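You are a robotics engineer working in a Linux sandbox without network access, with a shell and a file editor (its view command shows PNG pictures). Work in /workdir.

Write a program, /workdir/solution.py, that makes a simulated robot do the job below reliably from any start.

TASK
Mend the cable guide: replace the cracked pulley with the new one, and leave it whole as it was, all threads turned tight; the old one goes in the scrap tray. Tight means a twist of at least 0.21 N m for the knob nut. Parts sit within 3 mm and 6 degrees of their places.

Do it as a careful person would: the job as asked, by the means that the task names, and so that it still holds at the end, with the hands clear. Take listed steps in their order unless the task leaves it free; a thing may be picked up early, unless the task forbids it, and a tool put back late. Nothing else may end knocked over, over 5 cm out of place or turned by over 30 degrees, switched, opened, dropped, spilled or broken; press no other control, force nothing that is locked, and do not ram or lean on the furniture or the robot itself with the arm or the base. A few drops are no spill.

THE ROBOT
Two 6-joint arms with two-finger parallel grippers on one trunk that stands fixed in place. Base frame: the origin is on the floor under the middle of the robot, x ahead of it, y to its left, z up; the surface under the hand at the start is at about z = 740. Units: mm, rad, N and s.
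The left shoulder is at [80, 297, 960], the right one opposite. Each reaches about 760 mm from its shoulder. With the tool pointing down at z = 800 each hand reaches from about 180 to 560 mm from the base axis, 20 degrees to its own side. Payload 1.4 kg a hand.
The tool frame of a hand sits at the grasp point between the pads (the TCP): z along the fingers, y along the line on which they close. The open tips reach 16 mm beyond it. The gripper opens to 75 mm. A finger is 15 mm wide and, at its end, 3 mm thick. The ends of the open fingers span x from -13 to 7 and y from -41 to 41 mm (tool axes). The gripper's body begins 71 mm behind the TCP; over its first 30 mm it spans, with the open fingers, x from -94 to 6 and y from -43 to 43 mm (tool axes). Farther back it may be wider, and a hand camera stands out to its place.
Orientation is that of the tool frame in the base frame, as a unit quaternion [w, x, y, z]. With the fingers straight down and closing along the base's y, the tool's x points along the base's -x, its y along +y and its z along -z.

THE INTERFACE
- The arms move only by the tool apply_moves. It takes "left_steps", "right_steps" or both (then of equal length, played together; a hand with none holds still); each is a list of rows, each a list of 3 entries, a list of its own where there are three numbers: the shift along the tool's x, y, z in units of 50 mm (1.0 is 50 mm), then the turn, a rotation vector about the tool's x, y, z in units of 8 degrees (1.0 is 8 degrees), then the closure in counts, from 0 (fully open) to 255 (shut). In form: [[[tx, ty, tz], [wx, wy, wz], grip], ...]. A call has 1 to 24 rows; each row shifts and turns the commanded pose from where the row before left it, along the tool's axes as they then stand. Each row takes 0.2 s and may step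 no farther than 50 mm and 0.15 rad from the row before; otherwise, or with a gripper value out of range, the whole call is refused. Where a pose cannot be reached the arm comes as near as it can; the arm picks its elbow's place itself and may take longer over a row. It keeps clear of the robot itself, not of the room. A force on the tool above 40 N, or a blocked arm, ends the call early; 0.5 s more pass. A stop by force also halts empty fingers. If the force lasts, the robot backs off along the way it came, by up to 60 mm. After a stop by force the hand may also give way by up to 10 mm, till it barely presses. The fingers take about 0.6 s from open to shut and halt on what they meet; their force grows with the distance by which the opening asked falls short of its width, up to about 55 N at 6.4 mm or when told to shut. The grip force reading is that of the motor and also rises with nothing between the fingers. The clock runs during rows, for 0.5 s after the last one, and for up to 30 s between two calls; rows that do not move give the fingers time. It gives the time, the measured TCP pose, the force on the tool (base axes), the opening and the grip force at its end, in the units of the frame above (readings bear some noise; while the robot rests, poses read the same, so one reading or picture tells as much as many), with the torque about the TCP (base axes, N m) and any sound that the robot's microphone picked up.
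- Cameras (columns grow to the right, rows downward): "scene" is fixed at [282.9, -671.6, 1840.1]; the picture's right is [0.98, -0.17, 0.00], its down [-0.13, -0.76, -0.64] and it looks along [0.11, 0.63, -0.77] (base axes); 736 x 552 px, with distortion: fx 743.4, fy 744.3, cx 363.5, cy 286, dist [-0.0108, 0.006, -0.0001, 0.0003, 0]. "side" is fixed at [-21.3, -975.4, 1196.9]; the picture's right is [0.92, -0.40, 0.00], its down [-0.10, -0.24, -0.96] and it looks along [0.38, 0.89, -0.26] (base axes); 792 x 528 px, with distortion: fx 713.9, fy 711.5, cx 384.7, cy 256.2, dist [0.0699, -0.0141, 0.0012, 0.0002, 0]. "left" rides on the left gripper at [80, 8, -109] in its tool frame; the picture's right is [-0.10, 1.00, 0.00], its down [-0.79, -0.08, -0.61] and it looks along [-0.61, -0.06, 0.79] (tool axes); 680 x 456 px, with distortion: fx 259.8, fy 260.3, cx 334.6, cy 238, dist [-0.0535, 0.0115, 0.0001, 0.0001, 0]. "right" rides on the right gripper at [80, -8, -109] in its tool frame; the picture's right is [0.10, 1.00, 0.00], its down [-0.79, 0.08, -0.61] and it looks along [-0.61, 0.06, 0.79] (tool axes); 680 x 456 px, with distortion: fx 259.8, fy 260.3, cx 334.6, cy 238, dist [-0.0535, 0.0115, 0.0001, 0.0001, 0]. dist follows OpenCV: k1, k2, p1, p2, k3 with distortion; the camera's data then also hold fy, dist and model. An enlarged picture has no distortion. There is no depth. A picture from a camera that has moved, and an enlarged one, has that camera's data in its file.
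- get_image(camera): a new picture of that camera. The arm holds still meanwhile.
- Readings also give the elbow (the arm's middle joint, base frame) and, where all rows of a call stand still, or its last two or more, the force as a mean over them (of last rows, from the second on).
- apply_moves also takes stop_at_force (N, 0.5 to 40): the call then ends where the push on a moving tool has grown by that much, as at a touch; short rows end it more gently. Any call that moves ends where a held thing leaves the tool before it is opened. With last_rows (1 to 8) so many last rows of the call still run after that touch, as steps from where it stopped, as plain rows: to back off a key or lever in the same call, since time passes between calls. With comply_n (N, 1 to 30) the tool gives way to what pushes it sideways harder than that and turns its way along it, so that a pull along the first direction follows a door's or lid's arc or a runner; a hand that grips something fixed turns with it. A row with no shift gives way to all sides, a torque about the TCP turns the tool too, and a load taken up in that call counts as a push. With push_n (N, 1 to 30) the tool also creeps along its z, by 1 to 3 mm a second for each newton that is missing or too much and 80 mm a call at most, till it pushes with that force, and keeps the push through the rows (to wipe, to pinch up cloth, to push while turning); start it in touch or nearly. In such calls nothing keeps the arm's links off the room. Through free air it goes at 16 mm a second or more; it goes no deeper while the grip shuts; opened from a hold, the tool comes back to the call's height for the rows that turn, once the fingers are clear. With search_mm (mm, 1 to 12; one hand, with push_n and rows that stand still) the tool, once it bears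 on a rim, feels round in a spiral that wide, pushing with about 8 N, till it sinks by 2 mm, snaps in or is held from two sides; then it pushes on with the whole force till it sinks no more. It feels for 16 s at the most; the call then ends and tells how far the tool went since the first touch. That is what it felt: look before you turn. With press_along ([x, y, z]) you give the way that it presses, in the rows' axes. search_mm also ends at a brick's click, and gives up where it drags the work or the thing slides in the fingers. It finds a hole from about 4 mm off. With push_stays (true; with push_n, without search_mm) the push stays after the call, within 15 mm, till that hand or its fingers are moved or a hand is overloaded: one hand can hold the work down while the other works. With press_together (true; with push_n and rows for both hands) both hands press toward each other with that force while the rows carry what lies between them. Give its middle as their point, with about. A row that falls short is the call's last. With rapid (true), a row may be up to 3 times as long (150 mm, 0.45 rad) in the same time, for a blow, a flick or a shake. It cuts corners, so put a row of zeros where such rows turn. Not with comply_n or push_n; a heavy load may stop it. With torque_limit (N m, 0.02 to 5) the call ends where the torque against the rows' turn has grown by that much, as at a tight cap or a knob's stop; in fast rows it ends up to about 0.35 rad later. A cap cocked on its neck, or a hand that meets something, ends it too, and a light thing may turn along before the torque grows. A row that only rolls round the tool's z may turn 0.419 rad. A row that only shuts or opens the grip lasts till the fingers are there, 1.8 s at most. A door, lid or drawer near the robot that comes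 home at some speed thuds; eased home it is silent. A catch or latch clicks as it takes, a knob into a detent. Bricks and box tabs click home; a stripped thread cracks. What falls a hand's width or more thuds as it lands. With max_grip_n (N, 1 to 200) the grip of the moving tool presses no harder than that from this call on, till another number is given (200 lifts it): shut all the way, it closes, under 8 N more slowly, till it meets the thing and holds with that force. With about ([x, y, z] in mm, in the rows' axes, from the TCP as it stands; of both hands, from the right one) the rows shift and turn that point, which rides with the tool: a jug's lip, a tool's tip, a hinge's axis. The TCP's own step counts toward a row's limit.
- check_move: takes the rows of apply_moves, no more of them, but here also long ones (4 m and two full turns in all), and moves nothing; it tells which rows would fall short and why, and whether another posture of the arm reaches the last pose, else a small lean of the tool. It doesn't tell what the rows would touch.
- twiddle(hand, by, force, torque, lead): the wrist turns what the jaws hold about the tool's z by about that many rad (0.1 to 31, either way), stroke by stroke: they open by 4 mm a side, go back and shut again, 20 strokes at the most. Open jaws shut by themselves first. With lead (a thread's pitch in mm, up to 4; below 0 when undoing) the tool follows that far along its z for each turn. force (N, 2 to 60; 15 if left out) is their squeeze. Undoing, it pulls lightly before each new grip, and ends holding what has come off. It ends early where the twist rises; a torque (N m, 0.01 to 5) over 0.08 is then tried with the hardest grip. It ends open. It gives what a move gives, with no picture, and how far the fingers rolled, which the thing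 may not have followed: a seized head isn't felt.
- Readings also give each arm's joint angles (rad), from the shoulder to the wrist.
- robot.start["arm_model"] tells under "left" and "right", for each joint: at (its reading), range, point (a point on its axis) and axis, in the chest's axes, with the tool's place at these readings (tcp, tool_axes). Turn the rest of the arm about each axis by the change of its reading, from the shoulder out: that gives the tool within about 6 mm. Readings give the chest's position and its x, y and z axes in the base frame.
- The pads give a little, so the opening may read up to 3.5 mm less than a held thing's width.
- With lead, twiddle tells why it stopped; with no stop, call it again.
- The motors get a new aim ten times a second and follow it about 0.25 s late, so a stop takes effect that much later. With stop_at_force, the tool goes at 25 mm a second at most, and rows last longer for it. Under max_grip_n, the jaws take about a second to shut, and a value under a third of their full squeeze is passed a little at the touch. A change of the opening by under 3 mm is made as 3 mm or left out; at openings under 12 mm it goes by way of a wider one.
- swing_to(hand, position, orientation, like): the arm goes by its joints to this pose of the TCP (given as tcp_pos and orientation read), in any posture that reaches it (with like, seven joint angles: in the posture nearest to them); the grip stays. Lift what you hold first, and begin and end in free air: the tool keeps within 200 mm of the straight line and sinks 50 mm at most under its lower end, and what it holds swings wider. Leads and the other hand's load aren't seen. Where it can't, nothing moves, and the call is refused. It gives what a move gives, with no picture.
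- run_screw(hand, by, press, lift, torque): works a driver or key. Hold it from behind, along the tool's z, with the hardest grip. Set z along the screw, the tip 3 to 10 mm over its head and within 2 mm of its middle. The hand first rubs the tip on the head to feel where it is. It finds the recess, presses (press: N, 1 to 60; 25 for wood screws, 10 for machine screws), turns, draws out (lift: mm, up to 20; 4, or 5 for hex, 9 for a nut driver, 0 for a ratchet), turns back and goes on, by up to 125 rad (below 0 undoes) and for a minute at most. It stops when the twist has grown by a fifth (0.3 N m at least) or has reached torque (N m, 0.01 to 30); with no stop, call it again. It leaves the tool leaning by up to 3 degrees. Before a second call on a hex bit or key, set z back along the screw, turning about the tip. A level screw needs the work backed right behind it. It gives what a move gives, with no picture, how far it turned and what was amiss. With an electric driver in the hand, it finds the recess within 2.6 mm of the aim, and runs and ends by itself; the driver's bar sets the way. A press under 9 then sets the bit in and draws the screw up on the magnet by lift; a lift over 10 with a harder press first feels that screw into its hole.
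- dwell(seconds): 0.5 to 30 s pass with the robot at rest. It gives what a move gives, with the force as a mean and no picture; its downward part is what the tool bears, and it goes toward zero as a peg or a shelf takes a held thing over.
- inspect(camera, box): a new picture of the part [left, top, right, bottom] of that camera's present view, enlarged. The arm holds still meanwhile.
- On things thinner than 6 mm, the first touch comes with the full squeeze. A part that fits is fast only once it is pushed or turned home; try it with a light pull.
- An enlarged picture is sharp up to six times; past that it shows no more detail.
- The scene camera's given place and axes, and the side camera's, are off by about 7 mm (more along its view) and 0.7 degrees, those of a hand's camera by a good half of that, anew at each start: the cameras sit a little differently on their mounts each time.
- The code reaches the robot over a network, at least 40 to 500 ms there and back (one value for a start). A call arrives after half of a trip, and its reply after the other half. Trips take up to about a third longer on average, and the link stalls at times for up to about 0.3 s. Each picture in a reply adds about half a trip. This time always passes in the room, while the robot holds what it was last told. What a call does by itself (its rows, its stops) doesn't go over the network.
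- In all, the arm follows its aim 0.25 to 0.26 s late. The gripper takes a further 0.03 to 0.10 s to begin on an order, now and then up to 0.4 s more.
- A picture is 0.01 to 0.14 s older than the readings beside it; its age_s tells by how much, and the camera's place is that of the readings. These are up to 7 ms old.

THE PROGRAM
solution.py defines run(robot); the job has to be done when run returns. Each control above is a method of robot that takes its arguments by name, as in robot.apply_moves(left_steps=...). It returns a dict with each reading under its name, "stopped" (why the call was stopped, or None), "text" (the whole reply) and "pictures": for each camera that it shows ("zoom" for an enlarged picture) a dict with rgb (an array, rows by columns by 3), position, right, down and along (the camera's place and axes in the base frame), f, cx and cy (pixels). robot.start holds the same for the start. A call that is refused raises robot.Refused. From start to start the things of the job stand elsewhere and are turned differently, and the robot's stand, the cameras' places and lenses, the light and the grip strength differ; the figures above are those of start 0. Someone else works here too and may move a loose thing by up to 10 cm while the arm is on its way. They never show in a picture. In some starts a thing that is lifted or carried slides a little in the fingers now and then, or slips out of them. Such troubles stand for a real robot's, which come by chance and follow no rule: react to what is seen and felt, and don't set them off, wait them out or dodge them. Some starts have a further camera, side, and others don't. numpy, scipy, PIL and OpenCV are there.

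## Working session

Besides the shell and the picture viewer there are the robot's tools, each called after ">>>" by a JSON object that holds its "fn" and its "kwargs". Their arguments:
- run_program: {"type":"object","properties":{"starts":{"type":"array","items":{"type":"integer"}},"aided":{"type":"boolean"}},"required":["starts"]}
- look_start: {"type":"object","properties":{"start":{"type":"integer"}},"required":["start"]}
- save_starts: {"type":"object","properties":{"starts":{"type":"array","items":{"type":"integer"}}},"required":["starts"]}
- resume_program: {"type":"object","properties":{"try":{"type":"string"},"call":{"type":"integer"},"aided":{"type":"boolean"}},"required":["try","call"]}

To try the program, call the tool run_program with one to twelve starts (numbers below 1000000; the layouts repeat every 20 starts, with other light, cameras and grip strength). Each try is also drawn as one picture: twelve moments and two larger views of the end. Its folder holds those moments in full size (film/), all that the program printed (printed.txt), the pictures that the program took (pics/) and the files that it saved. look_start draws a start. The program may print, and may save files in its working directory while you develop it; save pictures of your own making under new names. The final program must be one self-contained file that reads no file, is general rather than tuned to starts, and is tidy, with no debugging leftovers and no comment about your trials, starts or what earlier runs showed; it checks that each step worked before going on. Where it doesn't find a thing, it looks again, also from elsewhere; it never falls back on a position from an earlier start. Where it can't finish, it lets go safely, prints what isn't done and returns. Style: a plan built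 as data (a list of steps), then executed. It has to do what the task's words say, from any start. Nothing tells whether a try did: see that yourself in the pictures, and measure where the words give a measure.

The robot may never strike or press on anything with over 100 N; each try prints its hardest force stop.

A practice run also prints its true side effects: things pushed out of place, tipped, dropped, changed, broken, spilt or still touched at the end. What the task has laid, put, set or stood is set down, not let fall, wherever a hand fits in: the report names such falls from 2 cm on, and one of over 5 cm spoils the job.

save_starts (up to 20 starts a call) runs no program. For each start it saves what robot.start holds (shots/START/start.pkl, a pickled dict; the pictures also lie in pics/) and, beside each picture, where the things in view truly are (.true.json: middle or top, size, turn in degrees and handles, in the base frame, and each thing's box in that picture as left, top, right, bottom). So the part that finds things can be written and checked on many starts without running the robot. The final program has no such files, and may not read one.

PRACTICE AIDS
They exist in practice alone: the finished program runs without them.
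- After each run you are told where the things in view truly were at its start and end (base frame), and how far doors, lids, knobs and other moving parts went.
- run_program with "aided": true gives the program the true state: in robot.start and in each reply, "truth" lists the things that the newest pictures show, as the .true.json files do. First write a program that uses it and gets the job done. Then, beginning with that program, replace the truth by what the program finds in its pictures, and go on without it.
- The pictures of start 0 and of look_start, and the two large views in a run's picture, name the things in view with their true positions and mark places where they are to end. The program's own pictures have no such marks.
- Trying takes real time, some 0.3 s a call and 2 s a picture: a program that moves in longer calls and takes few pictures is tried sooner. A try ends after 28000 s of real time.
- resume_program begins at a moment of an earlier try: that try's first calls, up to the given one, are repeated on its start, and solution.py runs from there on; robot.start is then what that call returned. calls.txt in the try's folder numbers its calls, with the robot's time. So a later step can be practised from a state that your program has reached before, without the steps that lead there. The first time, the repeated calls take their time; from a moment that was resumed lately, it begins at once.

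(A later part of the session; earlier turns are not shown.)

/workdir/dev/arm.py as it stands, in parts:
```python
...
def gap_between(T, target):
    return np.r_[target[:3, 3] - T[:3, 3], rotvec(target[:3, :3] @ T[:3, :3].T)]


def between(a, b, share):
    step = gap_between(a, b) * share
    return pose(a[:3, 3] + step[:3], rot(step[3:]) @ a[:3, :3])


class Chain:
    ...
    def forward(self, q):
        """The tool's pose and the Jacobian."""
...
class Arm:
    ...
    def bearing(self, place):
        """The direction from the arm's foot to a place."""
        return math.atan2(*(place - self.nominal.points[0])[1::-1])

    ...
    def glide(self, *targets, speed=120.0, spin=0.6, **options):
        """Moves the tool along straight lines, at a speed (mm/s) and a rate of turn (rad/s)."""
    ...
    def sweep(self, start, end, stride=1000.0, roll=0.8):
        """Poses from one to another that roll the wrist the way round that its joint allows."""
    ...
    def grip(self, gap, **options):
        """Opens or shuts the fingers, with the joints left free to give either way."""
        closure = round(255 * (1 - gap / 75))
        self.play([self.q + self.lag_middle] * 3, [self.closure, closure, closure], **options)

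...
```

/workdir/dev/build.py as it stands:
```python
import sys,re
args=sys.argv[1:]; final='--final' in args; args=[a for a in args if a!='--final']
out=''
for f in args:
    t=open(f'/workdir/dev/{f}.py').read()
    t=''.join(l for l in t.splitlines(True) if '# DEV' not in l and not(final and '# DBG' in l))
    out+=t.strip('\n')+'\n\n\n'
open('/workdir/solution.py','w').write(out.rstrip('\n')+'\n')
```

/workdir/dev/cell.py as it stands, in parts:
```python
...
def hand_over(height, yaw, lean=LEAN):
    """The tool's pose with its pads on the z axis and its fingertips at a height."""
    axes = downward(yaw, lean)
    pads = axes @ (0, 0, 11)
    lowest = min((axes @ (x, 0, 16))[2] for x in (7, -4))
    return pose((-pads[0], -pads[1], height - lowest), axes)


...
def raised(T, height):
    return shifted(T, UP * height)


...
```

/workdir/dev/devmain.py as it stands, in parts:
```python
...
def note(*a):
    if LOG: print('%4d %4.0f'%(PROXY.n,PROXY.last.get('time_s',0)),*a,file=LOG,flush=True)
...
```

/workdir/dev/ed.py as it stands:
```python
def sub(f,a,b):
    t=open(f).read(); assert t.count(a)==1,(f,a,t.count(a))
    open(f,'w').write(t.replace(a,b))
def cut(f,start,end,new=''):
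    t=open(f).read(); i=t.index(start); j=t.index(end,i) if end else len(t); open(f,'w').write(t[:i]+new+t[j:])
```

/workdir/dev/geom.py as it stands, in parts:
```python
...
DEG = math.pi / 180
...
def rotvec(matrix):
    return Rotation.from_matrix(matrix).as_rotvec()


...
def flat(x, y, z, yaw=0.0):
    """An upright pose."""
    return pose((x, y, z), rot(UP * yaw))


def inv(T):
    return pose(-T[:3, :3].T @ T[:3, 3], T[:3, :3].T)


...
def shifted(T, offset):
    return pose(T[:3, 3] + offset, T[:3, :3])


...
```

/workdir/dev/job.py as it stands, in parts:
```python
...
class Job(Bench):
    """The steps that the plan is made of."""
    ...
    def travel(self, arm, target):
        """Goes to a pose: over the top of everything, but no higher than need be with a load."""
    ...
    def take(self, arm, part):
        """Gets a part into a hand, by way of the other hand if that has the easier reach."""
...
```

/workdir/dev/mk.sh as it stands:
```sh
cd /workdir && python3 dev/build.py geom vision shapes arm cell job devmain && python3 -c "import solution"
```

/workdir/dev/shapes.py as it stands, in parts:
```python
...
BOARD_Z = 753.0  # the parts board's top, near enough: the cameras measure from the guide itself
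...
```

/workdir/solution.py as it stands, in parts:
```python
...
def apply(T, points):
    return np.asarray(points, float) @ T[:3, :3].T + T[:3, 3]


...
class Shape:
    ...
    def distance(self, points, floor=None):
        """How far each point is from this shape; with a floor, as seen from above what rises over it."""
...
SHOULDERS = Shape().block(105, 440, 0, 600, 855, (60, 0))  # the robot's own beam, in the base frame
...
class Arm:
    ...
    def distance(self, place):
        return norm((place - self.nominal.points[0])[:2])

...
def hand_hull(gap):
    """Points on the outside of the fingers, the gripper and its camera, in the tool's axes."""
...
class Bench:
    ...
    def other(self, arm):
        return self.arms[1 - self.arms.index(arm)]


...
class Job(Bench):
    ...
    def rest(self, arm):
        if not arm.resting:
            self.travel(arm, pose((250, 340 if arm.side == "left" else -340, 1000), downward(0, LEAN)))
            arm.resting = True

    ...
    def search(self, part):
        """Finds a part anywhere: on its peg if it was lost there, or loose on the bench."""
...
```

>>> {"fn": "resume_program", "kwargs": {"try": "020_start18", "call": 110}}

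```text
start 18: the program ran to its end; ended at 289 s after 12 calls; force stops 0; side effects: guide cover is still touched; picture: runs/021_start18/film.png
truly, at the start (base frame, mm): new pulley middle [498.0, 283.0, 762.0], turned -11.0 degrees; cover bar middle [432.0, 65.0, 795.0], turned -90.0 degrees; knob nut middle [432.0, 121.0, 807.0], turned -90.0 degrees; knob nut middle [432.0, 9.0, 807.0], turned -90.0 degrees; cracked pulley middle [432.0, 65.0, 772.0], turned -90.0 degrees; guide scrap top [472.0, -215.0, 757.0], turned -90.0 degrees; guide parts board middle [402.0, 65.0, 751.0], turned -90.0 degrees; guide frame middle [432.0, 65.0, 785.0], turned -90.0 degrees; scrap tray middle [472.0, -215.0, 768.0], turned -90.0 degrees; guide leaflet middle [641.0, 65.0, 873.0], turned -90.0 degrees
truly, at the end (base frame, mm): new pulley middle [498.0, 283.0, 762.0], turned -11.0 degrees; cover bar middle [433.0, 64.0, 795.0], turned -89.0 degrees; knob nut middle [442.0, 195.0, 761.0], turned 86.0 degrees; knob nut middle [433.0, 9.0, 808.0], turned 111.0 degrees; cracked pulley middle [433.0, 65.0, 772.0], turned -90.0 degrees; guide scrap top [472.0, -215.0, 757.0], turned -90.0 degrees; guide frame middle [433.0, 65.0, 785.0], turned -90.0 degrees; guide parts board middle [402.0, 65.0, 751.0], turned -90.0 degrees; guide leaflet middle [641.0, 65.0, 873.0], turned -90.0 degrees; scrap tray middle [472.0, -215.0, 768.0], turned -90.0 degrees
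unscrew right nut: the right arm has fallen short of its goal
FAILED ('unscrew', 'right nut')
wall 47
```

```bash
cd /workdir/runs && cat 021_start18/log.txt | cut -c1-160; cat 021_start18/texts.txt | cut -c1-700 | tail -75
```

```text
 110  260 resumed (2.355141044884259, '/workdir/runs/020_start18/state05.json')
 110  260 STEP 5 unscrew right nut wall 0
 114    0   look 0.89 251 [-2.   0.5 -0.2] [ 0.  -0.1  0.2] [0.5 0.5 0.5]
 115    0   gauge right nut 0.80 91 [ 0.1  0.1 -0. ] tilt 0.7 yaw -18
 117    0   look 0.85 216 [0.5 0.6 0.9] [ 0.  -0.3  0.1] [0.4 0.3 0.4]
 120  283   stroke 0 run 0.7 28.1 [ 0.48 -0.28  0.14] 
 122  289   TROUBLE the right arm has fallen short of its goal
 122  289 GIVE UP
 122  289 END
left_elbow: [-7.0, 283.2, 1209.0]
right_tcp_pos: [428.4, 17.4, 823.7]
right_orientation: [0.074, 0.488, 0.869, -0.028]
right_ft_force: [-1.1, 0.8, 0.5]
right_mean force: [0.22, 0.75, 0.28]
right_wrist_torque: [-0.22, 0.27, 0.03]
right_finger_gap: 28.1
right_grasp_force: 53.7
right_joint angles: [0.675, 0.93, 0.0, 1.077, 1.129, 1.73, 1.698]
right_elbow: [241.0, -155.0, 1118.1]
right joints allow a turn about the tool's z of: [0.349, -1.222]
chest position: [0.2, -0.1, 960.1]
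chest axes: [[1.0, 0.0, 0.0], [0.0, 1.0, 0.0], [0.0, 0.0, 1.0]]
== 120 {'right_steps': 16, 'rapid': True} time_s: 283.1
left_tcp_pos: [246.5, 342.3, 997.7]
left_orientation: [0.117, 0.002, 0.993, -0.021]
left_ft_force: [-2.1, 0.2, -1.0]
left_wrist_torque: [0.01, 0.01, -0.02]
left_finger_gap: 44.1
left_grasp_force: 0.0
left_joint angles: [-0.253, -0.344, 0.0, 2.023, 1.246, 1.473, -0.244]
left_elbow: [-7.0, 283.2, 1209.0]
right_tcp_pos: [431.8, 16.8, 823.2]
right_orientation: [-0.049, 0.944, -0.312, -0.094]
right_ft_force: [-11.2, -11.9, 0.2]
right_wrist_torque: [0.48, -0.28, 0.14]
right_finger_gap: 28.1
right_grasp_force: 54.1
right_joint angles: [0.721, 0.942, 0.0, 1.052, 1.157, 1.36, -1.785]
right_elbow: [236.0, -145.9, 1115.1]
right joints allow a turn about the tool's z of: [1.047, -0.175]
chest position: [0.2, -0.1, 960.1]
chest axes: [[1.0, 0.0, 0.0], [0.0, 1.0, 0.0001], [0.0, -0.0001, 1.0]]
== 121 {'right_steps': 3} time_s: 284.6
left_tcp_pos: [246.5, 342.4, 997.8]
left_orientation: [0.117, 0.002, 0.993, -0.021]
left_ft_force: [-1.8, -0.2, -1.8]
left_mean force: [-2.11, -0.91, -1.4]
left_wrist_torque: [0.0, 0.01, -0.03]
left_finger_gap: 44.1
left_grasp_force: 0.1
left_joint angles: [-0.253, -0.344, 0.0, 2.023, 1.246, 1.473, -0.244]
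left_elbow: [-7.0, 283.2, 1209.0]
right_tcp_pos: [433.5, 15.8, 823.8]
right_orientation: [-0.051, 0.943, -0.315, -0.093]
right_ft_force: [-1.3, -2.3, -1.0]
right_mean force: [-2.88, -2.23, -0.18]
right_wrist_torque: [0.04, -0.03, 0.03]
right_finger_gap: 50.2
right_grasp_force: 0.1
right_joint angles: [0.716, 0.942, 0.0, 1.051, 1.155, 1.358, -1.782]
right_elbow: [236.0, -146.9, 1114.9]
right joints allow a turn about the tool's z of: [1.047, -0.175]
chest position: [0.2, -0.1, 960.1]
chest axes: [[1.0, 0.0, 0.0], [0.0, 1.0, 0.0], [0.0, 0.0, 1.0]]
== 122 {'right_steps': 16, 'rapid': True} time_s: 288.7
left_tcp_pos: [246.6, 342.4, 997.9]
left_orientation: [0.117, 0.002, 0.993, -0.021]
left_ft_force: [-2.7, -0.8, -1.7]
left_wrist_torque: [0.02, 0.01, 0.0]
left_finger_gap: 44.1
left_grasp_force: 0.0
left_joint angles: [-0.253, -0.344, 0.0, 2.021, 1.246, 1.473, -0.244]
left_elbow: [-7.0, 283.2, 1209.0]
right_tcp_pos: [389.3, 27.8, 819.0]
right_orientation: [0.011, 0.475, 0.878, -0.056]
right_ft_force: [-12.1, -5.4, -0.2]
right_wrist_torque: [0.04, 0.19, 0.0]
right_finger_gap: 49.9
right_grasp_force: 0.1
right_joint angles: [0.71, 0.946, 0.0, 1.077, 1.215, 1.632, 1.705]
right_elbow: [236.9, -147.0, 1114.0]
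right joints allow a turn about the tool's z of: [0.349, -1.047]
chest position: [0.1, -0.1, 960.1]
chest axes: [[1.0, 0.0, 0.0001], [0.0, 1.0, 0.0], [-0.0001, 0.0, 1.0]]
```

```bash
cd /workdir && cat > dev/lags.py <<'E'
import sys,glob; sys.path.insert(0,'/workdir')
import solution as S, numpy as np
class D: pass
S.PROXY=D()
import __main__
class U(S.Up):
    def find_class(s,m,n):
        try: return super().find_class(m,n)
        except Exception: return getattr(S,n)
def load(f): return U(open(f,'rb')).load()[0]
if __name__=='__main__':
  for p in sys.argv[1:]:
    for f in sorted(glob.glob('/workdir/runs/'+p+'.pkl')):
        j=load(f); print(f[14:],*[(a.side[0],(a.lag_middle*1e3).round().astype(int).tolist(),(a.lag_half*1e3).round().astype(int).tolist()) for a in j.arms])
E
python3 dev/lags.py '020_start18/state0[3-8]' '021_start18/state*' '020_start1/state1*' '020_*/state17'; grep -v "^left\|^chest\|elbow" runs/021_start18/texts.txt | grep "==\|tcp\|joint angles\|ft_force" | cut -c1-100 | paste - - - - | cut -c1-260
```

```text
020_start18/state03.pkl ('l', [-3, -3, -3, 5, -1, -2], [10, 26, 16, 17, 16, 11]) ('r', [0, 0, -10, 3, 0, 0], [11, 27, 14, 18, 16, 12])
020_start18/state04.pkl ('l', [3, -5, 1, -7, -2, 8], [6, 23, 14, 14, 14, 5]) ('r', [0, 0, -10, 3, 0, 0], [11, 27, 14, 18, 16, 12])
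020_start18/state05.pkl ('l', [-2, -9, 2, -4, -3, 3], [8, 25, 16, 13, 15, 7]) ('r', [0, 0, -10, 3, 0, 0], [11, 27, 14, 18, 16, 12])
020_start18/state06.pkl ('l', [-2, -9, 2, -4, -3, 3], [8, 25, 16, 13, 15, 7]) ('r', [-4, -3, 2, 4, -2, -4], [5, 26, 14, 11, 16, 7])
020_start18/state07.pkl ('l', [-2, -9, 2, -4, -3, 3], [8, 25, 16, 13, 15, 7]) ('r', [-1, -14, -4, 6, -2, -4], [5, 31, 17, 13, 16, 5])
020_start18/state08.pkl ('l', [-4, -9, 1, -2, -1, 0], [9, 28, 15, 13, 15, 10]) ('r', [-1, -14, -4, 6, -2, -4], [5, 31, 17, 13, 16, 5])
021_start18/state05.pkl ('l', [-2, -9, 2, -4, -3, 3], [8, 25, 16, 13, 15, 7]) ('r', [0, 0, -10, 3, 0, 0], [11, 27, 14, 18, 16, 12])
021_start18/state06.pkl ('l', [-2, -9, 2, -4, -3, 3], [8, 25, 16, 13, 15, 7]) ('r', [0, 2, -4, 5, 1, 2], [11, 28, 17, 17, 16, 10])
020_start1/state10.pkl ('l', [0, -6, -10, 3, 1, -1], [11, 24, 14, 18, 16, 11]) ('r', [-6, -16, -1, 5, 2, 0], [7, 23, 11, 11, 16, 10])
020_start1/state11.pkl ('l', [6, 19, 30, -23, 2, 6], [13, 22, 17, 16, 17, 15]) ('r', [21, 40, 35, -39, 1, 14], [11, 45, 16, 18, 16, 11])
020_start10/state17.pkl ('l', [0, -3, -14, 10, -3, -23], [9, 28, 18, 21, 18, 5]) ('r', [-3, -6, -2, -2, 3, 20], [8, 32, 14, 19, 12, 5])
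020_start11/state17.pkl ('l', [4, -7, -1, -2, -1, 0], [11, 25, 16, 18, 15, 11]) ('r', [2, -8, -2, 2, -2, 25], [10, 30, 18, 18, 15, 6])
020_start13/state17.pkl ('l', [-6, -3, -7, 1, 2, -20], [5, 34, 15, 18, 17, 7]) ('r', [3, 3, -16, 11, -1, 9], [7, 27, 14, 17, 19, 7])
020_start15/state17.pkl ('l', [-7, -15, 27, -25, 3, -19], [5, 33, 11, 11, 18, 5]) ('r', [6, -19, 15, -5, -1, 15], [6, 34, 12, 19, 16, 6])
020_start16/state17.pkl ('l', [1, -2, -3, -6, -3, 7], [11, 26, 17, 21, 15, 10]) ('r', [13, -1, 1, -9, 0, 33], [6, 26, 16, 15, 16, 8])
020_start17/state17.pkl ('l', [2, 2, -5, -7, -3, -10], [9, 25, 15, 18, 17, 5]) ('r', [-5, -4, 9, -7, -6, 6], [10, 28, 16, 19, 17, 5])
020_start18/state17.pkl ('l', [-7, -12, -4, 3, 2, -26], [8, 30, 12, 14, 13, 6]) ('r', [6, -13, 2, -2, 3, 11], [7, 35, 15, 15, 12, 5])
020_start2/state17.pkl ('l', [-6, -1, -4, 4, -1, -11], [6, 28, 20, 15, 10, 8]) ('r', [-3, -3, -5, -5, 0, -4], [7, 29, 17, 17, 15, 11])
020_start3/state17.pkl ('l', [-13, 0, -13, 7, 4, -26], [5, 31, 15, 17, 18, 5]) ('r', [9, -13, -3, 4, -1, 25], [6, 34, 15, 15, 16, 5])
020_start7/state17.pkl ('l', [-13, -5, -2, -6, -1, -24], [5, 30, 12, 17, 15, 5]) ('r', [-6, -3, -1, -6, -6, -5], [8, 27, 16, 20, 12, 10])
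020_start8/state17.pkl ('l', [-4, -1, -4, -6, -1, -12], [5, 36, 14, 17, 16, 5]) ('r', [3, 9, -22, 3, 2, 27], [9, 31, 19, 18, 14, 5])
== 111 {'left_steps': 17} time_s: 263.9	right_tcp_pos: [256.5, -329.9, 998.1]	right_ft_force: [0.5, 0.4, 0.1]	right_joint angles: [-0.152, -0.312, 0.0, 2.0, 1.237, 1.518, -0.195]
== 112 {'right_steps': 3} time_s: 265.4	right_tcp_pos: [256.6, -329.5, 998.4]	right_ft_force: [-0.5, -2.2, -2.8]	right_joint angles: [-0.148, -0.312, 0.0, 1.998, 1.237, 1.52, -0.195]
== 113 {'right_steps': 22} time_s: 270.6	right_tcp_pos: [428.1, 16.9, 866.6]	right_ft_force: [-1.4, -0.8, -0.7]	right_joint angles: [0.677, 0.89, 0.0, 0.981, 1.26, 1.731, 1.707]
== 116 {'right_steps': 9} time_s: 275.1	right_tcp_pos: [430.4, 19.8, 825.5]	right_ft_force: [-1.3, -0.3, 3.9]	right_joint angles: [0.677, 0.932, 0.0, 1.066, 1.126, 1.726, 1.691]
== 118 {'right_steps': 4} time_s: 277.1	right_tcp_pos: [428.4, 17.8, 823.7]	right_ft_force: [3.9, 4.0, 2.0]	right_joint angles: [0.677, 0.93, 0.0, 1.077, 1.129, 1.73, 1.7]
== 119 {'right_steps': 3, 'max_grip_n': 200} time_s: 279.2	right_tcp_pos: [428.4, 17.4, 823.7]	right_ft_force: [-1.1, 0.8, 0.5]	right_joint angles: [0.675, 0.93, 0.0, 1.077, 1.129, 1.73, 1.698]
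== 120 {'right_steps': 16, 'rapid': True} time_s: 283.1	right_tcp_pos: [431.8, 16.8, 823.2]	right_ft_force: [-11.2, -11.9, 0.2]	right_joint angles: [0.721, 0.942, 0.0, 1.052, 1.157, 1.36, -1.785]
== 121 {'right_steps': 3} time_s: 284.6	right_tcp_pos: [433.5, 15.8, 823.8]	right_ft_force: [-1.3, -2.3, -1.0]	right_joint angles: [0.716, 0.942, 0.0, 1.051, 1.155, 1.358, -1.782]
== 122 {'right_steps': 16, 'rapid': True} time_s: 288.7	right_tcp_pos: [389.3, 27.8, 819.0]	right_ft_force: [-12.1, -5.4, -0.2]	right_joint angles: [0.71, 0.946, 0.0, 1.077, 1.215, 1.632, 1.705]
```

View /workdir/runs/021_start18/film.png

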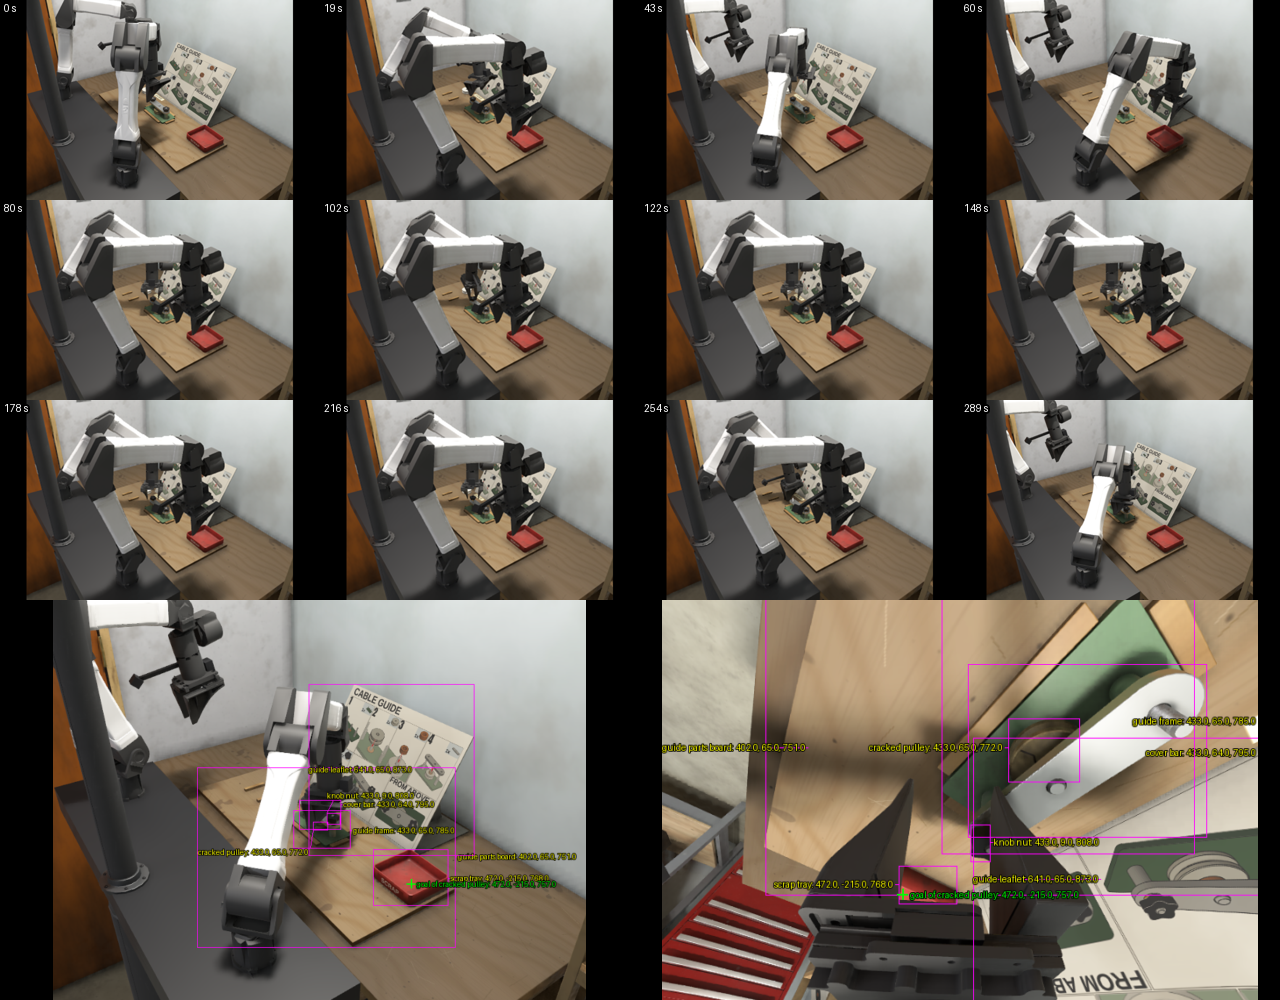

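>>> {"fn": "resume_program", "kwargs": {"try": "020_start1", "call": 255}}

```text
start 1: the program ran to its end; ended at 596 s after 34 calls; force stops 0; side effects: none; picture: runs/022_start1/film.png
truly, at the start (base frame, mm): new pulley middle [294.0, 207.0, 762.0], turned -54.0 degrees; cover bar middle [332.0, -85.0, 795.0], turned -90.0 degrees; knob nut middle [332.0, -29.0, 807.0], turned -90.0 degrees; knob nut middle [332.0, -141.0, 807.0], turned -90.0 degrees; cracked pulley middle [332.0, -85.0, 772.0], turned -90.0 degrees; guide scrap top [372.0, -365.0, 757.0], turned -90.0 degrees; scrap tray middle [372.0, -365.0, 768.0], turned -90.0 degrees; guide frame middle [332.0, -85.0, 785.0], turned -90.0 degrees; guide parts board middle [302.0, -85.0, 751.0], turned -90.0 degrees; guide leaflet middle [541.0, -85.0, 873.0], turned -90.0 degrees
truly, at the end (base frame, mm): new pulley middle [231.0, 42.0, 762.0], turned -84.0 degrees; bronze collar middle [283.0, -220.0, 758.0], turned -59.0 degrees; cover bar middle [232.0, -87.0, 757.0], turned -90.0 degrees; knob nut middle [347.0, 51.0, 761.0], turned 74.0 degrees; knob nut middle [346.0, -220.0, 761.0], turned 56.0 degrees; cracked pulley middle [368.0, -364.0, 766.0], turned -160.0 degrees; guide scrap top [372.0, -365.0, 757.0], turned -90.0 degrees; guide parts board middle [302.0, -85.0, 751.0], turned -90.0 degrees; guide frame middle [332.0, -86.0, 785.0], turned -90.0 degrees; guide leaflet middle [541.0, -85.0, 873.0], turned -90.0 degrees; scrap tray middle [372.0, -365.0, 768.0], turned -90.0 degrees
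mount new pulley: the fingers do not get round the new pulley
FAILED ('mount', 'new pulley')
wall 102
```

```bash
cd /workdir/runs && grep -v "^left_\|^chest\|^right_\|joints allow" 022_start1/texts.txt | cut -c1-600; grep "==\|right_tcp\|right_joint angles\|right_ft_force\|right_orient" 022_start1/texts.txt | cut -c1-80 | paste - - - - - | cut -c1-280 | tail -12; cat 022_start1/log.txt | cut -c1-150
```

```text
== 256 {'right_steps': 13} time_s: 537.7
== 257 {'left_steps': 3} time_s: 538.9
== 258 {'left_steps': 16} time_s: 542.7
== 260 {'left_steps': 6} time_s: 545.8
== 262 {'left_steps': 4} time_s: 548.1
== 263 {'left_steps': 8} time_s: 550.3
== 264 {'left_steps': 4} time_s: 551.7
== 265 {'left_steps': 3, 'max_grip_n': 40} time_s: 554.1
== 266 {'left_steps': 8} time_s: 556.4
== 268 {'left_steps': 18} time_s: 561.2
left hand out of reach, approached as far as the arm can: row 17 (row 17: the arm would meet the robot's body; short by 3.0 mm and 0.017 rad)
== 271 {'left_steps': 5} time_s: 564.2
left hand out of reach, approached as far as the arm can: row 2 (row 2: the arm would meet the robot's body; short by 4.0 mm and 0.0 rad)
== 272 {'left_steps': 10} time_s: 565.8
left hand out of reach, approached as far as the arm can: row 5 (row 5: the arm would meet the robot's body; short by 4.0 mm and 0.0 rad)
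== 273 {'left_steps': 3} time_s: 567.2
== 274 {'left_steps': 7} time_s: 569.2
== 276 {'left_steps': 20} time_s: 575.0
== 277 {'right_steps': 3} time_s: 576.2
== 278 {'right_steps': 14} time_s: 579.7
== 279 {'right_steps': 13} time_s: 582.9
== 282 {'right_steps': 6} time_s: 587.3
== 285 {'right_steps': 4} time_s: 591.0
right hand out of reach, approached as far as the arm can: row 2 (row 2: the arm would meet the robot's body; short by 8.0 mm and 0.017 rad)
== 286 {'right_steps': 10} time_s: 592.9
right hand out of reach, approached as far as the arm can: row 6 (row 6: the arm would meet the robot's body; short by 3.0 mm and 0.0 rad)
== 287 {'right_steps': 4} time_s: 593.9
right hand out of reach, approached as far as the arm can: row 2 (row 2: the arm would meet the robot's body; short by 12.0 mm and 0.017 rad)
== 288 {'right_steps': 4} time_s: 594.9
right hand out of reach, approached as far as the arm can: row 2 (row 2: the arm would meet the robot's body; short by 13.0 mm and 0.017 rad)
== 289 {'right_steps': 4} time_s: 595.9
right hand out of reach, approached as far as the arm can: row 2 (row 2: the arm would meet the robot's body; short by 11.0 mm and 0.017 rad)
== 273 {'left_steps': 3} time_s: 567.2	right_tcp_pos: [258.1, -348.6, 998.3]	right_orientation: [0.105, -0.002, 0.994, 0.01]	right_ft_force: [-2.3, -0.1, -3.1]	right_joint angles: [-0.244, -0.278, 0.0, 1.974, 1.246, 1.503, -0.243]
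== 274 {'left_steps': 7} time_s: 569.2	right_tcp_pos: [258.1, -348.6, 998.4]	right_orientation: [0.105, -0.002, 0.994, 0.01]	right_ft_force: [-2.2, -0.2, -2.0]	right_joint angles: [-0.244, -0.278, 0.0, 1.974, 1.246, 1.503, -0.243]
== 276 {'left_steps': 20} time_s: 575.0	right_tcp_pos: [258.4, -348.7, 998.6]	right_orientation: [0.105, -0.002, 0.994, 0.01]	right_ft_force: [-2.6, 0.3, -2.7]	right_joint angles: [-0.244, -0.278, 0.0, 1.974, 1.246, 1.503, -0.243]
== 277 {'right_steps': 3} time_s: 576.2	right_tcp_pos: [258.1, -349.1, 998.6]	right_orientation: [0.105, -0.002, 0.994, 0.009]	right_ft_force: [2.6, -0.6, 2.5]	right_joint angles: [-0.246, -0.278, 0.0, 1.974, 1.246, 1.503, -0.243]
== 278 {'right_steps': 14} time_s: 579.7	right_tcp_pos: [239.4, -132.4, 920.9]	right_orientation: [0.093, -0.413, 0.904, 0.058]	right_ft_force: [-4.7, -4.3, -1.9]	right_joint angles: [0.735, -0.106, 0.0, 2.147, 0.888, 1.515, -0.117]
== 279 {'right_steps': 13} time_s: 582.9	right_tcp_pos: [225.2, 44.6, 824.6]	right_orientation: [0.074, -0.694, 0.711, 0.083]	right_ft_force: [0.3, -0.3, 2.9]	right_joint angles: [1.124, 0.524, 0.0, 1.78, 0.641, 1.466, -0.412]
== 282 {'right_steps': 6} time_s: 587.3	right_tcp_pos: [227.9, 44.0, 799.2]	right_orientation: [0.073, -0.69, 0.715, 0.085]	right_ft_force: [0.3, 1.8, 4.4]	right_joint angles: [1.115, 0.578, 0.0, 1.812, 0.557, 1.461, -0.41]
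== 285 {'right_steps': 4} time_s: 591.0	right_tcp_pos: [226.5, 44.6, 798.8]	right_orientation: [0.072, -0.691, 0.714, 0.084]	right_ft_force: [-1.5, -3.3, 2.0]	right_joint angles: [1.119, 0.578, 0.0, 1.812, 0.559, 1.461, -0.41]
== 286 {'right_steps': 10} time_s: 592.9	right_tcp_pos: [228.7, 48.2, 790.7]	right_orientation: [0.08, -0.69, 0.714, 0.088]	right_ft_force: [0.4, 1.8, 3.7]	right_joint angles: [1.117, 0.595, 0.0, 1.82, 0.513, 1.461, -0.408]
== 287 {'right_steps': 4} time_s: 593.9	right_tcp_pos: [228.1, 47.7, 789.6]	right_orientation: [0.08, -0.691, 0.713, 0.089]	right_ft_force: [0.3, 0.4, 4.2]	right_joint angles: [1.119, 0.595, 0.0, 1.826, 0.508, 1.461, -0.408]
== 288 {'right_steps': 4} time_s: 594.9	right_tcp_pos: [227.3, 45.9, 787.6]	right_orientation: [0.079, -0.691, 0.713, 0.087]	right_ft_force: [-0.4, -0.4, 3.7]	right_joint angles: [1.119, 0.595, 0.0, 1.834, 0.501, 1.461, -0.408]
== 289 {'right_steps': 4} time_s: 595.9	right_tcp_pos: [227.7, 45.8, 787.7]	right_orientation: [0.08, -0.69, 0.714, 0.088]	right_ft_force: [0.3, 1.4, 1.4]	right_joint angles: [1.117, 0.595, 0.0, 1.834, 0.501, 1.461, -0.408]
 255  534 resumed (1.9022301569886468, '/workdir/runs/020_start1/state10.json')
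 255  534 STEP 10 mount new pulley wall 0
 259    0   locate new pulley 0.84 160 [298.5 216.5 755.7] tilt 0.5 like 0.99 (0.21, 0.37)
 261    0   locate new pulley 0.80 163 [297.9 216.3 756. ] tilt 0.5 like 0.90 (-0.01, 0.32)
 264  552   at grasp [ 0.1  0.  -0.2]
 267    0   load new pulley 0.73 143 [ 2.2  0.  18.3] [-0.4  0.8  0.4] [ 0.   0.2 -0. ] 50.9
 267    0   carry [42. 41. 41. 41. 41. 41. 41. 41. 41. 41. 44. 58. 65.]
 269    0   look 0.66 185 [2.7 0.2 0.5] [-0.3  0.5 -0.2] [1.  1.7 1.2]
 270    0   load new pulley 0.72 143 [ 2.3  0.1 18.2] [0.  0.1 0.1] [0. 0. 0.] 50.9
 272  566   set down [ -6.9   5.5 -12.4]
 275    0   locate new pulley 0.83 160 [231.6  52.5 754.8] tilt 0.1 like 0.89 (-0.03, 0.34)
 280    0   look 0.65 187 [ 0.  -0.5 -0.3] [-0.1  0.1  0.4] [0.5 0.6 0.4]
 281    0   locate new pulley 0.80 163 [231.9  52.  754. ] tilt 0.2 like 0.99 (0.24, 0.37)
 283    0   look 0.65 166 [ 0.7 -1.2  1.1] [-0.3  0.2  0.3] [0.5 0.6 0.6]
 284    0   locate new pulley 0.81 163 [231.5  52.  754.2] tilt 0.3 like 0.80 (-0.15, 0.39)
 289  596   at grasp [ -3.2  -1.2 -13.2]
 289  596   TROUBLE the fingers do not get round the new pulley
 289  596 GIVE UP
 289  596 END
```

```bash
cd /workdir/dev && cat > e5.py <<'E'
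import re
def rows_for(arm,poses):
    last=arm.nominal.forward(arm.aim)[0]; rows=[]
    for T in poses:
        r=inv(last)@T; rows.append([(r[:3,3]/50).round(6).tolist(),(rotvec(r[:3,:3])/(8*DEG)).round(6).tolist(),arm.closure]); last=T
    return rows
def expM(self):
    out=[]; n=0
    for arm,gap in ((self.arms[1],70),(self.arms[0],40)):
        arm.grip(gap); sg=1 if arm.side=='left' else -1
        for y in (-60,60,180,300,450):
            for roll in (-110,-90,-45,0,45,90,110):
                for lean,z in ((11,1),(11,40),(11,100),(-10,1),(30,1),(0,160)):
                    if gap==40 and (lean,z) not in((11,1),(11,100)): continue
                    h=arm.bearing(np.array([250,sg*y,0]))+roll*DEG
                    P=[flat(x,sg*y,BOARD_Z,h)@hand_over(z,0,lean*DEG) for x in range(340,129,-10)]
                    top=raised(P[0],100); mid=arm.sweep(arm.pose,top,1000,10)[0]
                    r=self.robot.check_move(**{arm.side+'_steps':rows_for(arm,[between(arm.pose,top,.5),top]+P)})
                    t=r['text']; n+=1
                    if n<4: note(t, list(r.keys()))
                    out.append((arm.side,gap,sg*y,roll,lean,z,h,t))
    pickle.dump(out,open('map.pkl','wb'))
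    arm=self.arms[1]
    self.travel(arm,flat(380,-200,BOARD_Z)@hand_over(110,0))
    for k in range(3):
        T=arm.nominal.forward(arm.motors+arm.lag_middle)[0]; x,y,z,w=Rotation.from_matrix(T[:3,:3]).as_quat(); q=arm.motors.copy()
        r=self.robot.swing_to(hand=arm.side,position=T[:3,3].tolist(),orientation=[w,x,y,z],like=np.insert(arm.motors,2,0).tolist())
        arm.take(r); arm.aim=q+arm.lag_middle; note(r['text'][:1500]); note('moved',((arm.motors-q)*1000).round(1))
        for d in ((10,10,-20),(-10,-10,20)):
            t=shifted(arm.pose,np.array(d,float)); arm.glide(t,speed=40); note(gap_between(arm.pose,t)[:3].round(1),(arm.lag_middle*1000).round())
Job.expM=expM
PLAN=[('expM',)]
E
echo '{"exec":"/workdir/dev/e5.py"}' > cfg.json; sh mk.sh
```

```text
(no output)
```

>>> {"fn": "run_program", "kwargs": {"starts": [1], "aided": true}}

```text
start 1: the program ran to its end; ended at 41 s after 292 calls; force stops 0; side effects: none; picture: runs/023_start1/film.png
truly, at the start (base frame, mm): new pulley middle [294.0, 207.0, 762.0], turned -54.0 degrees; cover bar middle [332.0, -85.0, 795.0], turned -90.0 degrees; knob nut middle [332.0, -29.0, 807.0], turned -90.0 degrees; knob nut middle [332.0, -141.0, 807.0], turned -90.0 degrees; cracked pulley middle [332.0, -85.0, 772.0], turned -90.0 degrees; guide scrap top [372.0, -365.0, 757.0], turned -90.0 degrees; scrap tray middle [372.0, -365.0, 768.0], turned -90.0 degrees; guide frame middle [332.0, -85.0, 785.0], turned -90.0 degrees; guide parts board middle [302.0, -85.0, 751.0], turned -90.0 degrees; guide leaflet middle [541.0, -85.0, 873.0], turned -90.0 degrees
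truly, at the end (base frame, mm): new pulley middle [294.0, 207.0, 762.0], turned -54.0 degrees; cover bar middle [332.0, -85.0, 795.0], turned -90.0 degrees; knob nut middle [332.0, -29.0, 807.0], turned -90.0 degrees; knob nut middle [332.0, -141.0, 807.0], turned -90.0 degrees; cracked pulley middle [332.0, -85.0, 772.0], turned -90.0 degrees; guide scrap top [372.0, -365.0, 757.0], turned -90.0 degrees; guide frame middle [332.0, -85.0, 785.0], turned -90.0 degrees; guide parts board middle [302.0, -85.0, 751.0], turned -90.0 degrees; guide leaflet middle [541.0, -85.0, 873.0], turned -90.0 degrees; scrap tray middle [372.0, -365.0, 768.0], turned -90.0 degrees
wall 126
```

```bash
cd /workdir && cut -c1-900 runs/023_start1/log.txt | grep -v "^left_\|^chest\|elbow" | head -60
```

```text
   0    0 STEP 0 expM wall 0
   1    1   (tray) [372.0, -365.0, 768.0] -90.0
   2    0 right hand would fall short: row 2, 3, 4, 5, 6, 7, 8, 9, 10, 11, 12, 13, 14, 15, 16, 17, 18, 19, 20, 21, 22, 23, 24 (row 2: the arm would meet the other arm; short by 160.0 mm and 0.419 rad; no clear posture reaches the last pose from here) ['stopped', 'text', 'right hand would fall short', 'truth', 'pictures']
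   3    0 right hand would fall short: row 2, 3, 4, 5, 6, 7, 8, 9, 10, 11, 12, 13, 14, 15, 16, 17, 18, 19, 20, 21, 22, 23, 24 (row 2: the arm would meet the other arm; short by 153.0 mm and 0.401 rad; no clear posture reaches the last pose from here) ['stopped', 'text', 'right hand would fall short', 'truth', 'pictures']
   4    0 right hand would fall short: row 2, 3, 4, 5, 6, 7, 8, 9, 10, 11, 12, 13, 14, 15, 16, 17, 18, 19, 20, 21, 22, 23, 24 (row 2: the arm would meet the other arm; short by 150.0 mm and 0.401 rad; no clear posture reaches the last pose from here) ['stopped', 'text', 'right hand would fall short', 'truth', 'pictures']
 284   27 time_s: 26.9
right_tcp_pos: [383.8, -199.6, 883.1]
right_orientation: [0.106, 0.001, 0.994, 0.003]
right_ft_force: [-5.0, -1.4, -1.4]
right_wrist_torque: [0.04, -0.04, -0.02]
right_finger_gap: 70.1
right_grasp_force: 0.0
right_joint angles: [0.291, 0.284, 0.0, 1.874, 0.778, 1.625, 0.288]
 284   27 moved [-0.6  0.6 -0.7 -0.2  0.2 -0.3]
 285   29 [-0.  -0.4  0.8] [ -1.  -1. -10.   4.   0.   2.]
 286   31 [-1.9 -0.2 -1.4] [-0. -3. -4.  1. -0.  1.]
 287   32 time_s: 31.7
right_tcp_pos: [385.3, -200.5, 884.0]
right_orientation: [0.105, 0.003, 0.995, 0.003]
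right_ft_force: [0.0, 0.3, -0.6]
right_wrist_torque: [-0.07, 0.0, -0.06]
right_finger_gap: 70.1
right_grasp_force: 0.0
right_joint angles: [0.286, 0.29, 0.0, 1.864, 0.785, 1.625, 0.288]
 287   32 moved [ 0.3  1.6 -0.5 -0.3  2.   2.1]
 288   34 [-0.7 -0.3  0.6] [-0. -5. -3.  2. -0.  1.]
 289   36 [-0.8  0.6 -2.7] [ 0. -3.  1. -3. -2.  2.]
 290   36 time_s: 36.5
right_tcp_pos: [386.7, -200.5, 886.1]
right_orientation: [0.106, 0.004, 0.994, 0.002]
right_ft_force: [0.8, 0.8, 0.2]
right_wrist_torque: [-0.05, 0.02, -0.03]
right_finger_gap: 70.1
right_grasp_force: 0.1
right_joint angles: [0.286, 0.29, 0.0, 1.855, 0.791, 1.627, 0.288]
 290   36 moved [ 0.7  1.6 -0.1 -0.9  1.9  2.3]
 291   38 [ 2.7 -0.4  1.4] [-1. -3. -3. -3. -1.  1.]
 292   40 [-0.7  0.1  1.1] [-1. -6. -2. -3. -1.  0.]
 292   40 END
```

```bash
cd /workdir/dev && sed -i 's/        arm.grip(gap); sg=/        self.engage_only(arm); arm.grip(gap); sg=/' e5.py && python3 - <<'E'
from ed import *
cut('e5.py',"    arm=self.arms[1]\n    self.travel","Job.expM")
t=open('e5.py').read()+'''
def eo(self,arm):
    self.rest(self.other(arm)); arm.resting=False; self.rest(arm); arm.resting=False
Job.engage_only=eo
'''
open('e5.py','w').write(t)
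E
cat > t15.py <<'E'
import sys,pickle,re; sys.path.insert(0,'/workdir')
from solution import *
import collections
out=pickle.load(open(f'/workdir/runs/{sys.argv[1]}/map.pkl','rb'))
tab=collections.defaultdict(list)
for side,gap,y,roll,lean,z,h,t in out:
    m=re.search(r'\(row (\d+): ([^;]*);',t)
    if not m: s='   -    '
    else:
        k=int(m.group(1)); why='B' if 'body' in m.group(2) else 'O' if 'other' in m.group(2) else 'S' if 'itself' in m.group(2) else '?'
        if why=='?': why='J' if 'joint' in m.group(2) else '?'
        x=340-10*(k-3); hand=flat(x,y,BOARD_Z,h)@hand_over(z,0,lean*DEG)
        s='%s%3d:%3d'%(why,x,SHOULDERS.distance(apply(hand,hand_hull(gap))).min())
    tab[side,gap,lean,z,y].append(s)
for k in sorted(tab): print('%-28s'%(k,),*tab[k])
print(collections.Counter(re.sub(r'\d+','',(re.search(r'\(row \d+: ([^;]*);',o[-1]) or [0,'ok'])[1]) for o in out))
E
sh mk.sh
```

```text
(no output)
```

>>> {"fn": "run_program", "kwargs": {"starts": [1], "aided": true}}

```text
start 1: the program ran to its end; ended at 33 s after 286 calls; force stops 0; side effects: none; picture: runs/024_start1/film.png
truly, at the start (base frame, mm): new pulley middle [294.0, 207.0, 762.0], turned -54.0 degrees; cover bar middle [332.0, -85.0, 795.0], turned -90.0 degrees; knob nut middle [332.0, -29.0, 807.0], turned -90.0 degrees; knob nut middle [332.0, -141.0, 807.0], turned -90.0 degrees; cracked pulley middle [332.0, -85.0, 772.0], turned -90.0 degrees; guide scrap top [372.0, -365.0, 757.0], turned -90.0 degrees; scrap tray middle [372.0, -365.0, 768.0], turned -90.0 degrees; guide frame middle [332.0, -85.0, 785.0], turned -90.0 degrees; guide parts board middle [302.0, -85.0, 751.0], turned -90.0 degrees; guide leaflet middle [541.0, -85.0, 873.0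], turned -90.0 degrees
truly, at the end (base frame, mm): new pulley middle [294.0, 207.0, 762.0], turned -54.0 degrees; cover bar middle [332.0, -85.0, 795.0], turned -90.0 degrees; knob nut middle [332.0, -29.0, 807.0], turned -90.0 degrees; knob nut middle [332.0, -141.0, 807.0], turned -90.0 degrees; cracked pulley middle [332.0, -85.0, 772.0], turned -90.0 degrees; guide scrap top [372.0, -365.0, 757.0], turned -90.0 degrees; scrap tray middle [372.0, -365.0, 768.0], turned -90.0 degrees; guide frame middle [332.0, -85.0, 785.0], turned -90.0 degrees; guide parts board middle [302.0, -85.0, 751.0], turned -90.0 degrees; guide leaflet middle [541.0, -85.0, 873.0], turned -90.0 degrees
wall 91
```

```bash
cd /workdir/dev && python3 t15.py 024_start1
```

```text
('left', 40, 11, 1, -60)     J340: 92 B250:  3 B220:  3 B210: -4 B260:  0 B250:  0 B230:  0
('left', 40, 11, 1, 60)      J350: 98 B250:  3 B210: -2 B220:  0 B260:  0 B250:  0 B220:  0
('left', 40, 11, 1, 180)     B250:  3 B240:  3 B210: -3 B250:  0 B260:  0 B220:  0 B210: -3
('left', 40, 11, 1, 300)     B230:  3 B200:-10 B230:  0 B270:  0 B240:  0 B200:-10 B230:  3
('left', 40, 11, 1, 450)     B200:  0 B200:  0 B180:-11 B240:  0 B200: -6 B200: -2 J340: 86
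('left', 40, 11, 100, -60)   J350:102 J350:102 B180: -2 B180: -2 B170: -2 J350: 98 J350: 98
('left', 40, 11, 100, 60)    J350:102 B180:  0 B180: -2 B180: -2 B170: -2 B180: -2 J180: -2
('left', 40, 11, 100, 180)   B180:  0 B180: -2 B180: -2 B200: 13 B170: -2 B180: -2 J180: -2
('left', 40, 11, 100, 300)   B180: -2 B180: -2 B180: -2 B240: 57 B180: -2 B180: -2 B180: -2
('left', 40, 11, 100, 450)   J190:  4 B170:  0 B170: -2 B150: -2 B140:  1 B170: -2 J340:102
('right', 70, -10, 1, -450)  B240: -1 B220:  2    -     B130:-19 B160:-17 B200: -6 B210: -5
('right', 70, -10, 1, -300)  B250:  4 B220:  1 B190:-12 B170: -2 B200: -2 B220:  1 B250:  4
('right', 70, -10, 1, -180)  B210: -7 B200:-10 B170:-11 B180:-13 B220:  2 B260:  0 B280:  2
('right', 70, -10, 1, -60)   B200:-10 B190: -7 B160:-17 B200: -6 B230:  3 B280:  2 B280:  0
('right', 70, -10, 1, 60)    B200: -4 B180:-10 J350: 88 J350: 93 B250:  8 B280:  0 B270: -6
('right', 70, 0, 160, -450)     -        -     J350:130 J350:152 J350:170    -     J140: 58
('right', 70, 0, 160, -300)  B180: 58 B170: 58 B150: 58 B170: 58 B160: 58 B170: 58 B180: 58
('right', 70, 0, 160, -180)  B150: 58    -     J350:165 J350:149    -        -        -    
('right', 70, 0, 160, -60)   J350:134 J350:145 J350:170 J350:137 J350:124 J350:114 J350:114
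('right', 70, 0, 160, 60)    J350:139 J350:152 J350:161 J350:133 J350:116 J350:114 J350:120
('right', 70, 11, 1, -450)   J340: 86 B220:  3 B200: -6 B240:  0 B180:-11 B220:  1 B210: -1
('right', 70, 11, 1, -300)   B240:  6 B220:  1 B240:  0 B260:  0 B230:  0 B220:  1 B240:  6
('right', 70, 11, 1, -180)   B220: -1 B220:  0 B260:  0 B250:  0 B220: -1 B250:  6 B260:  6
('right', 70, 11, 1, -60)    B220:  0 B250:  0 B260:  0 B220:  0 B230:  5 B260:  6 J350: 98
('right', 70, 11, 1, 60)     B230:  0 B250:  0 B260:  0 B220:  0 B240:  9 B260:  6 J350:102
('right', 70, 11, 40, -450)  J340: 86 B210:  0    -     B150: -7 B180: -7 B210: -7 B210:  0
('right', 70, 11, 40, -300)  B220: -2 B210: -7 B210: -5 B220: 33 B210: -5 B210: -7 B220: -2
('right', 70, 11, 40, -180)  B220: -1 B210: -7 B190: -4 B200: -7 B220: -1 B230:  5 B230:  5
('right', 70, 11, 40, -60)   B210: -7 B210: -2 B180: -7 B210: -7 B210: -6 B230:  5 J350: 98
('right', 70, 11, 40, 60)    B210: -6 B200: -5 B190: -7 B220:  0 B220: -1 B220:  1 J350:102
('right', 70, 11, 100, -450) J340:102 B190: -1 B140:  8 B140: -2 B170: -2 B190: -2 J190:  0
('right', 70, 11, 100, -300) B200:  0 B200: -2 B190: -2 B240: 57 B190: -2 B200: -2 B200:  0
('right', 70, 11, 100, -180) B200: -2 B190: -2 B170: -2 B200:  9 B200: -2 B190: -2 B190:  0
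('right', 70, 11, 100, -60)  B190: -2 B190: -2 B170: -2 B190: -2 B200: -2 B190:  0 J350:102
('right', 70, 11, 100, 60)   J350: 98 J350: 98 B180: -2 B190: -2 B200:  0 J350:102 J350:102
('right', 70, 30, 1, -450)   J350:126 B220: -2 B220:-17 B290:-19 B210:-17 B220:  1 J280: 58
('right', 70, 30, 1, -300)   J350:125 B220: -5 B280:-22 B310:-17 B270:-32 B220:  1 J350:125
('right', 70, 30, 1, -180)   J280: 20 B260:-22 B310:-17 B290:-24 B220:-21 B230:  6 J350:125
('right', 70, 30, 1, -60)    J260:-21 B290:-19 B310:-17 B250:-42 B220: -1 B230: 12 J350:132
('right', 70, 30, 1, 60)     B280:-18 B300:-17 B300:-20 B230:-44 B230:  6 B220:  7 J350:138
Counter({"the arm would meet the robot's body": 215, 'joint  at its end ( is at the shoulder)': 55, 'ok': 9, 'joint ,  at its end ( is at the shoulder)': 1})
```

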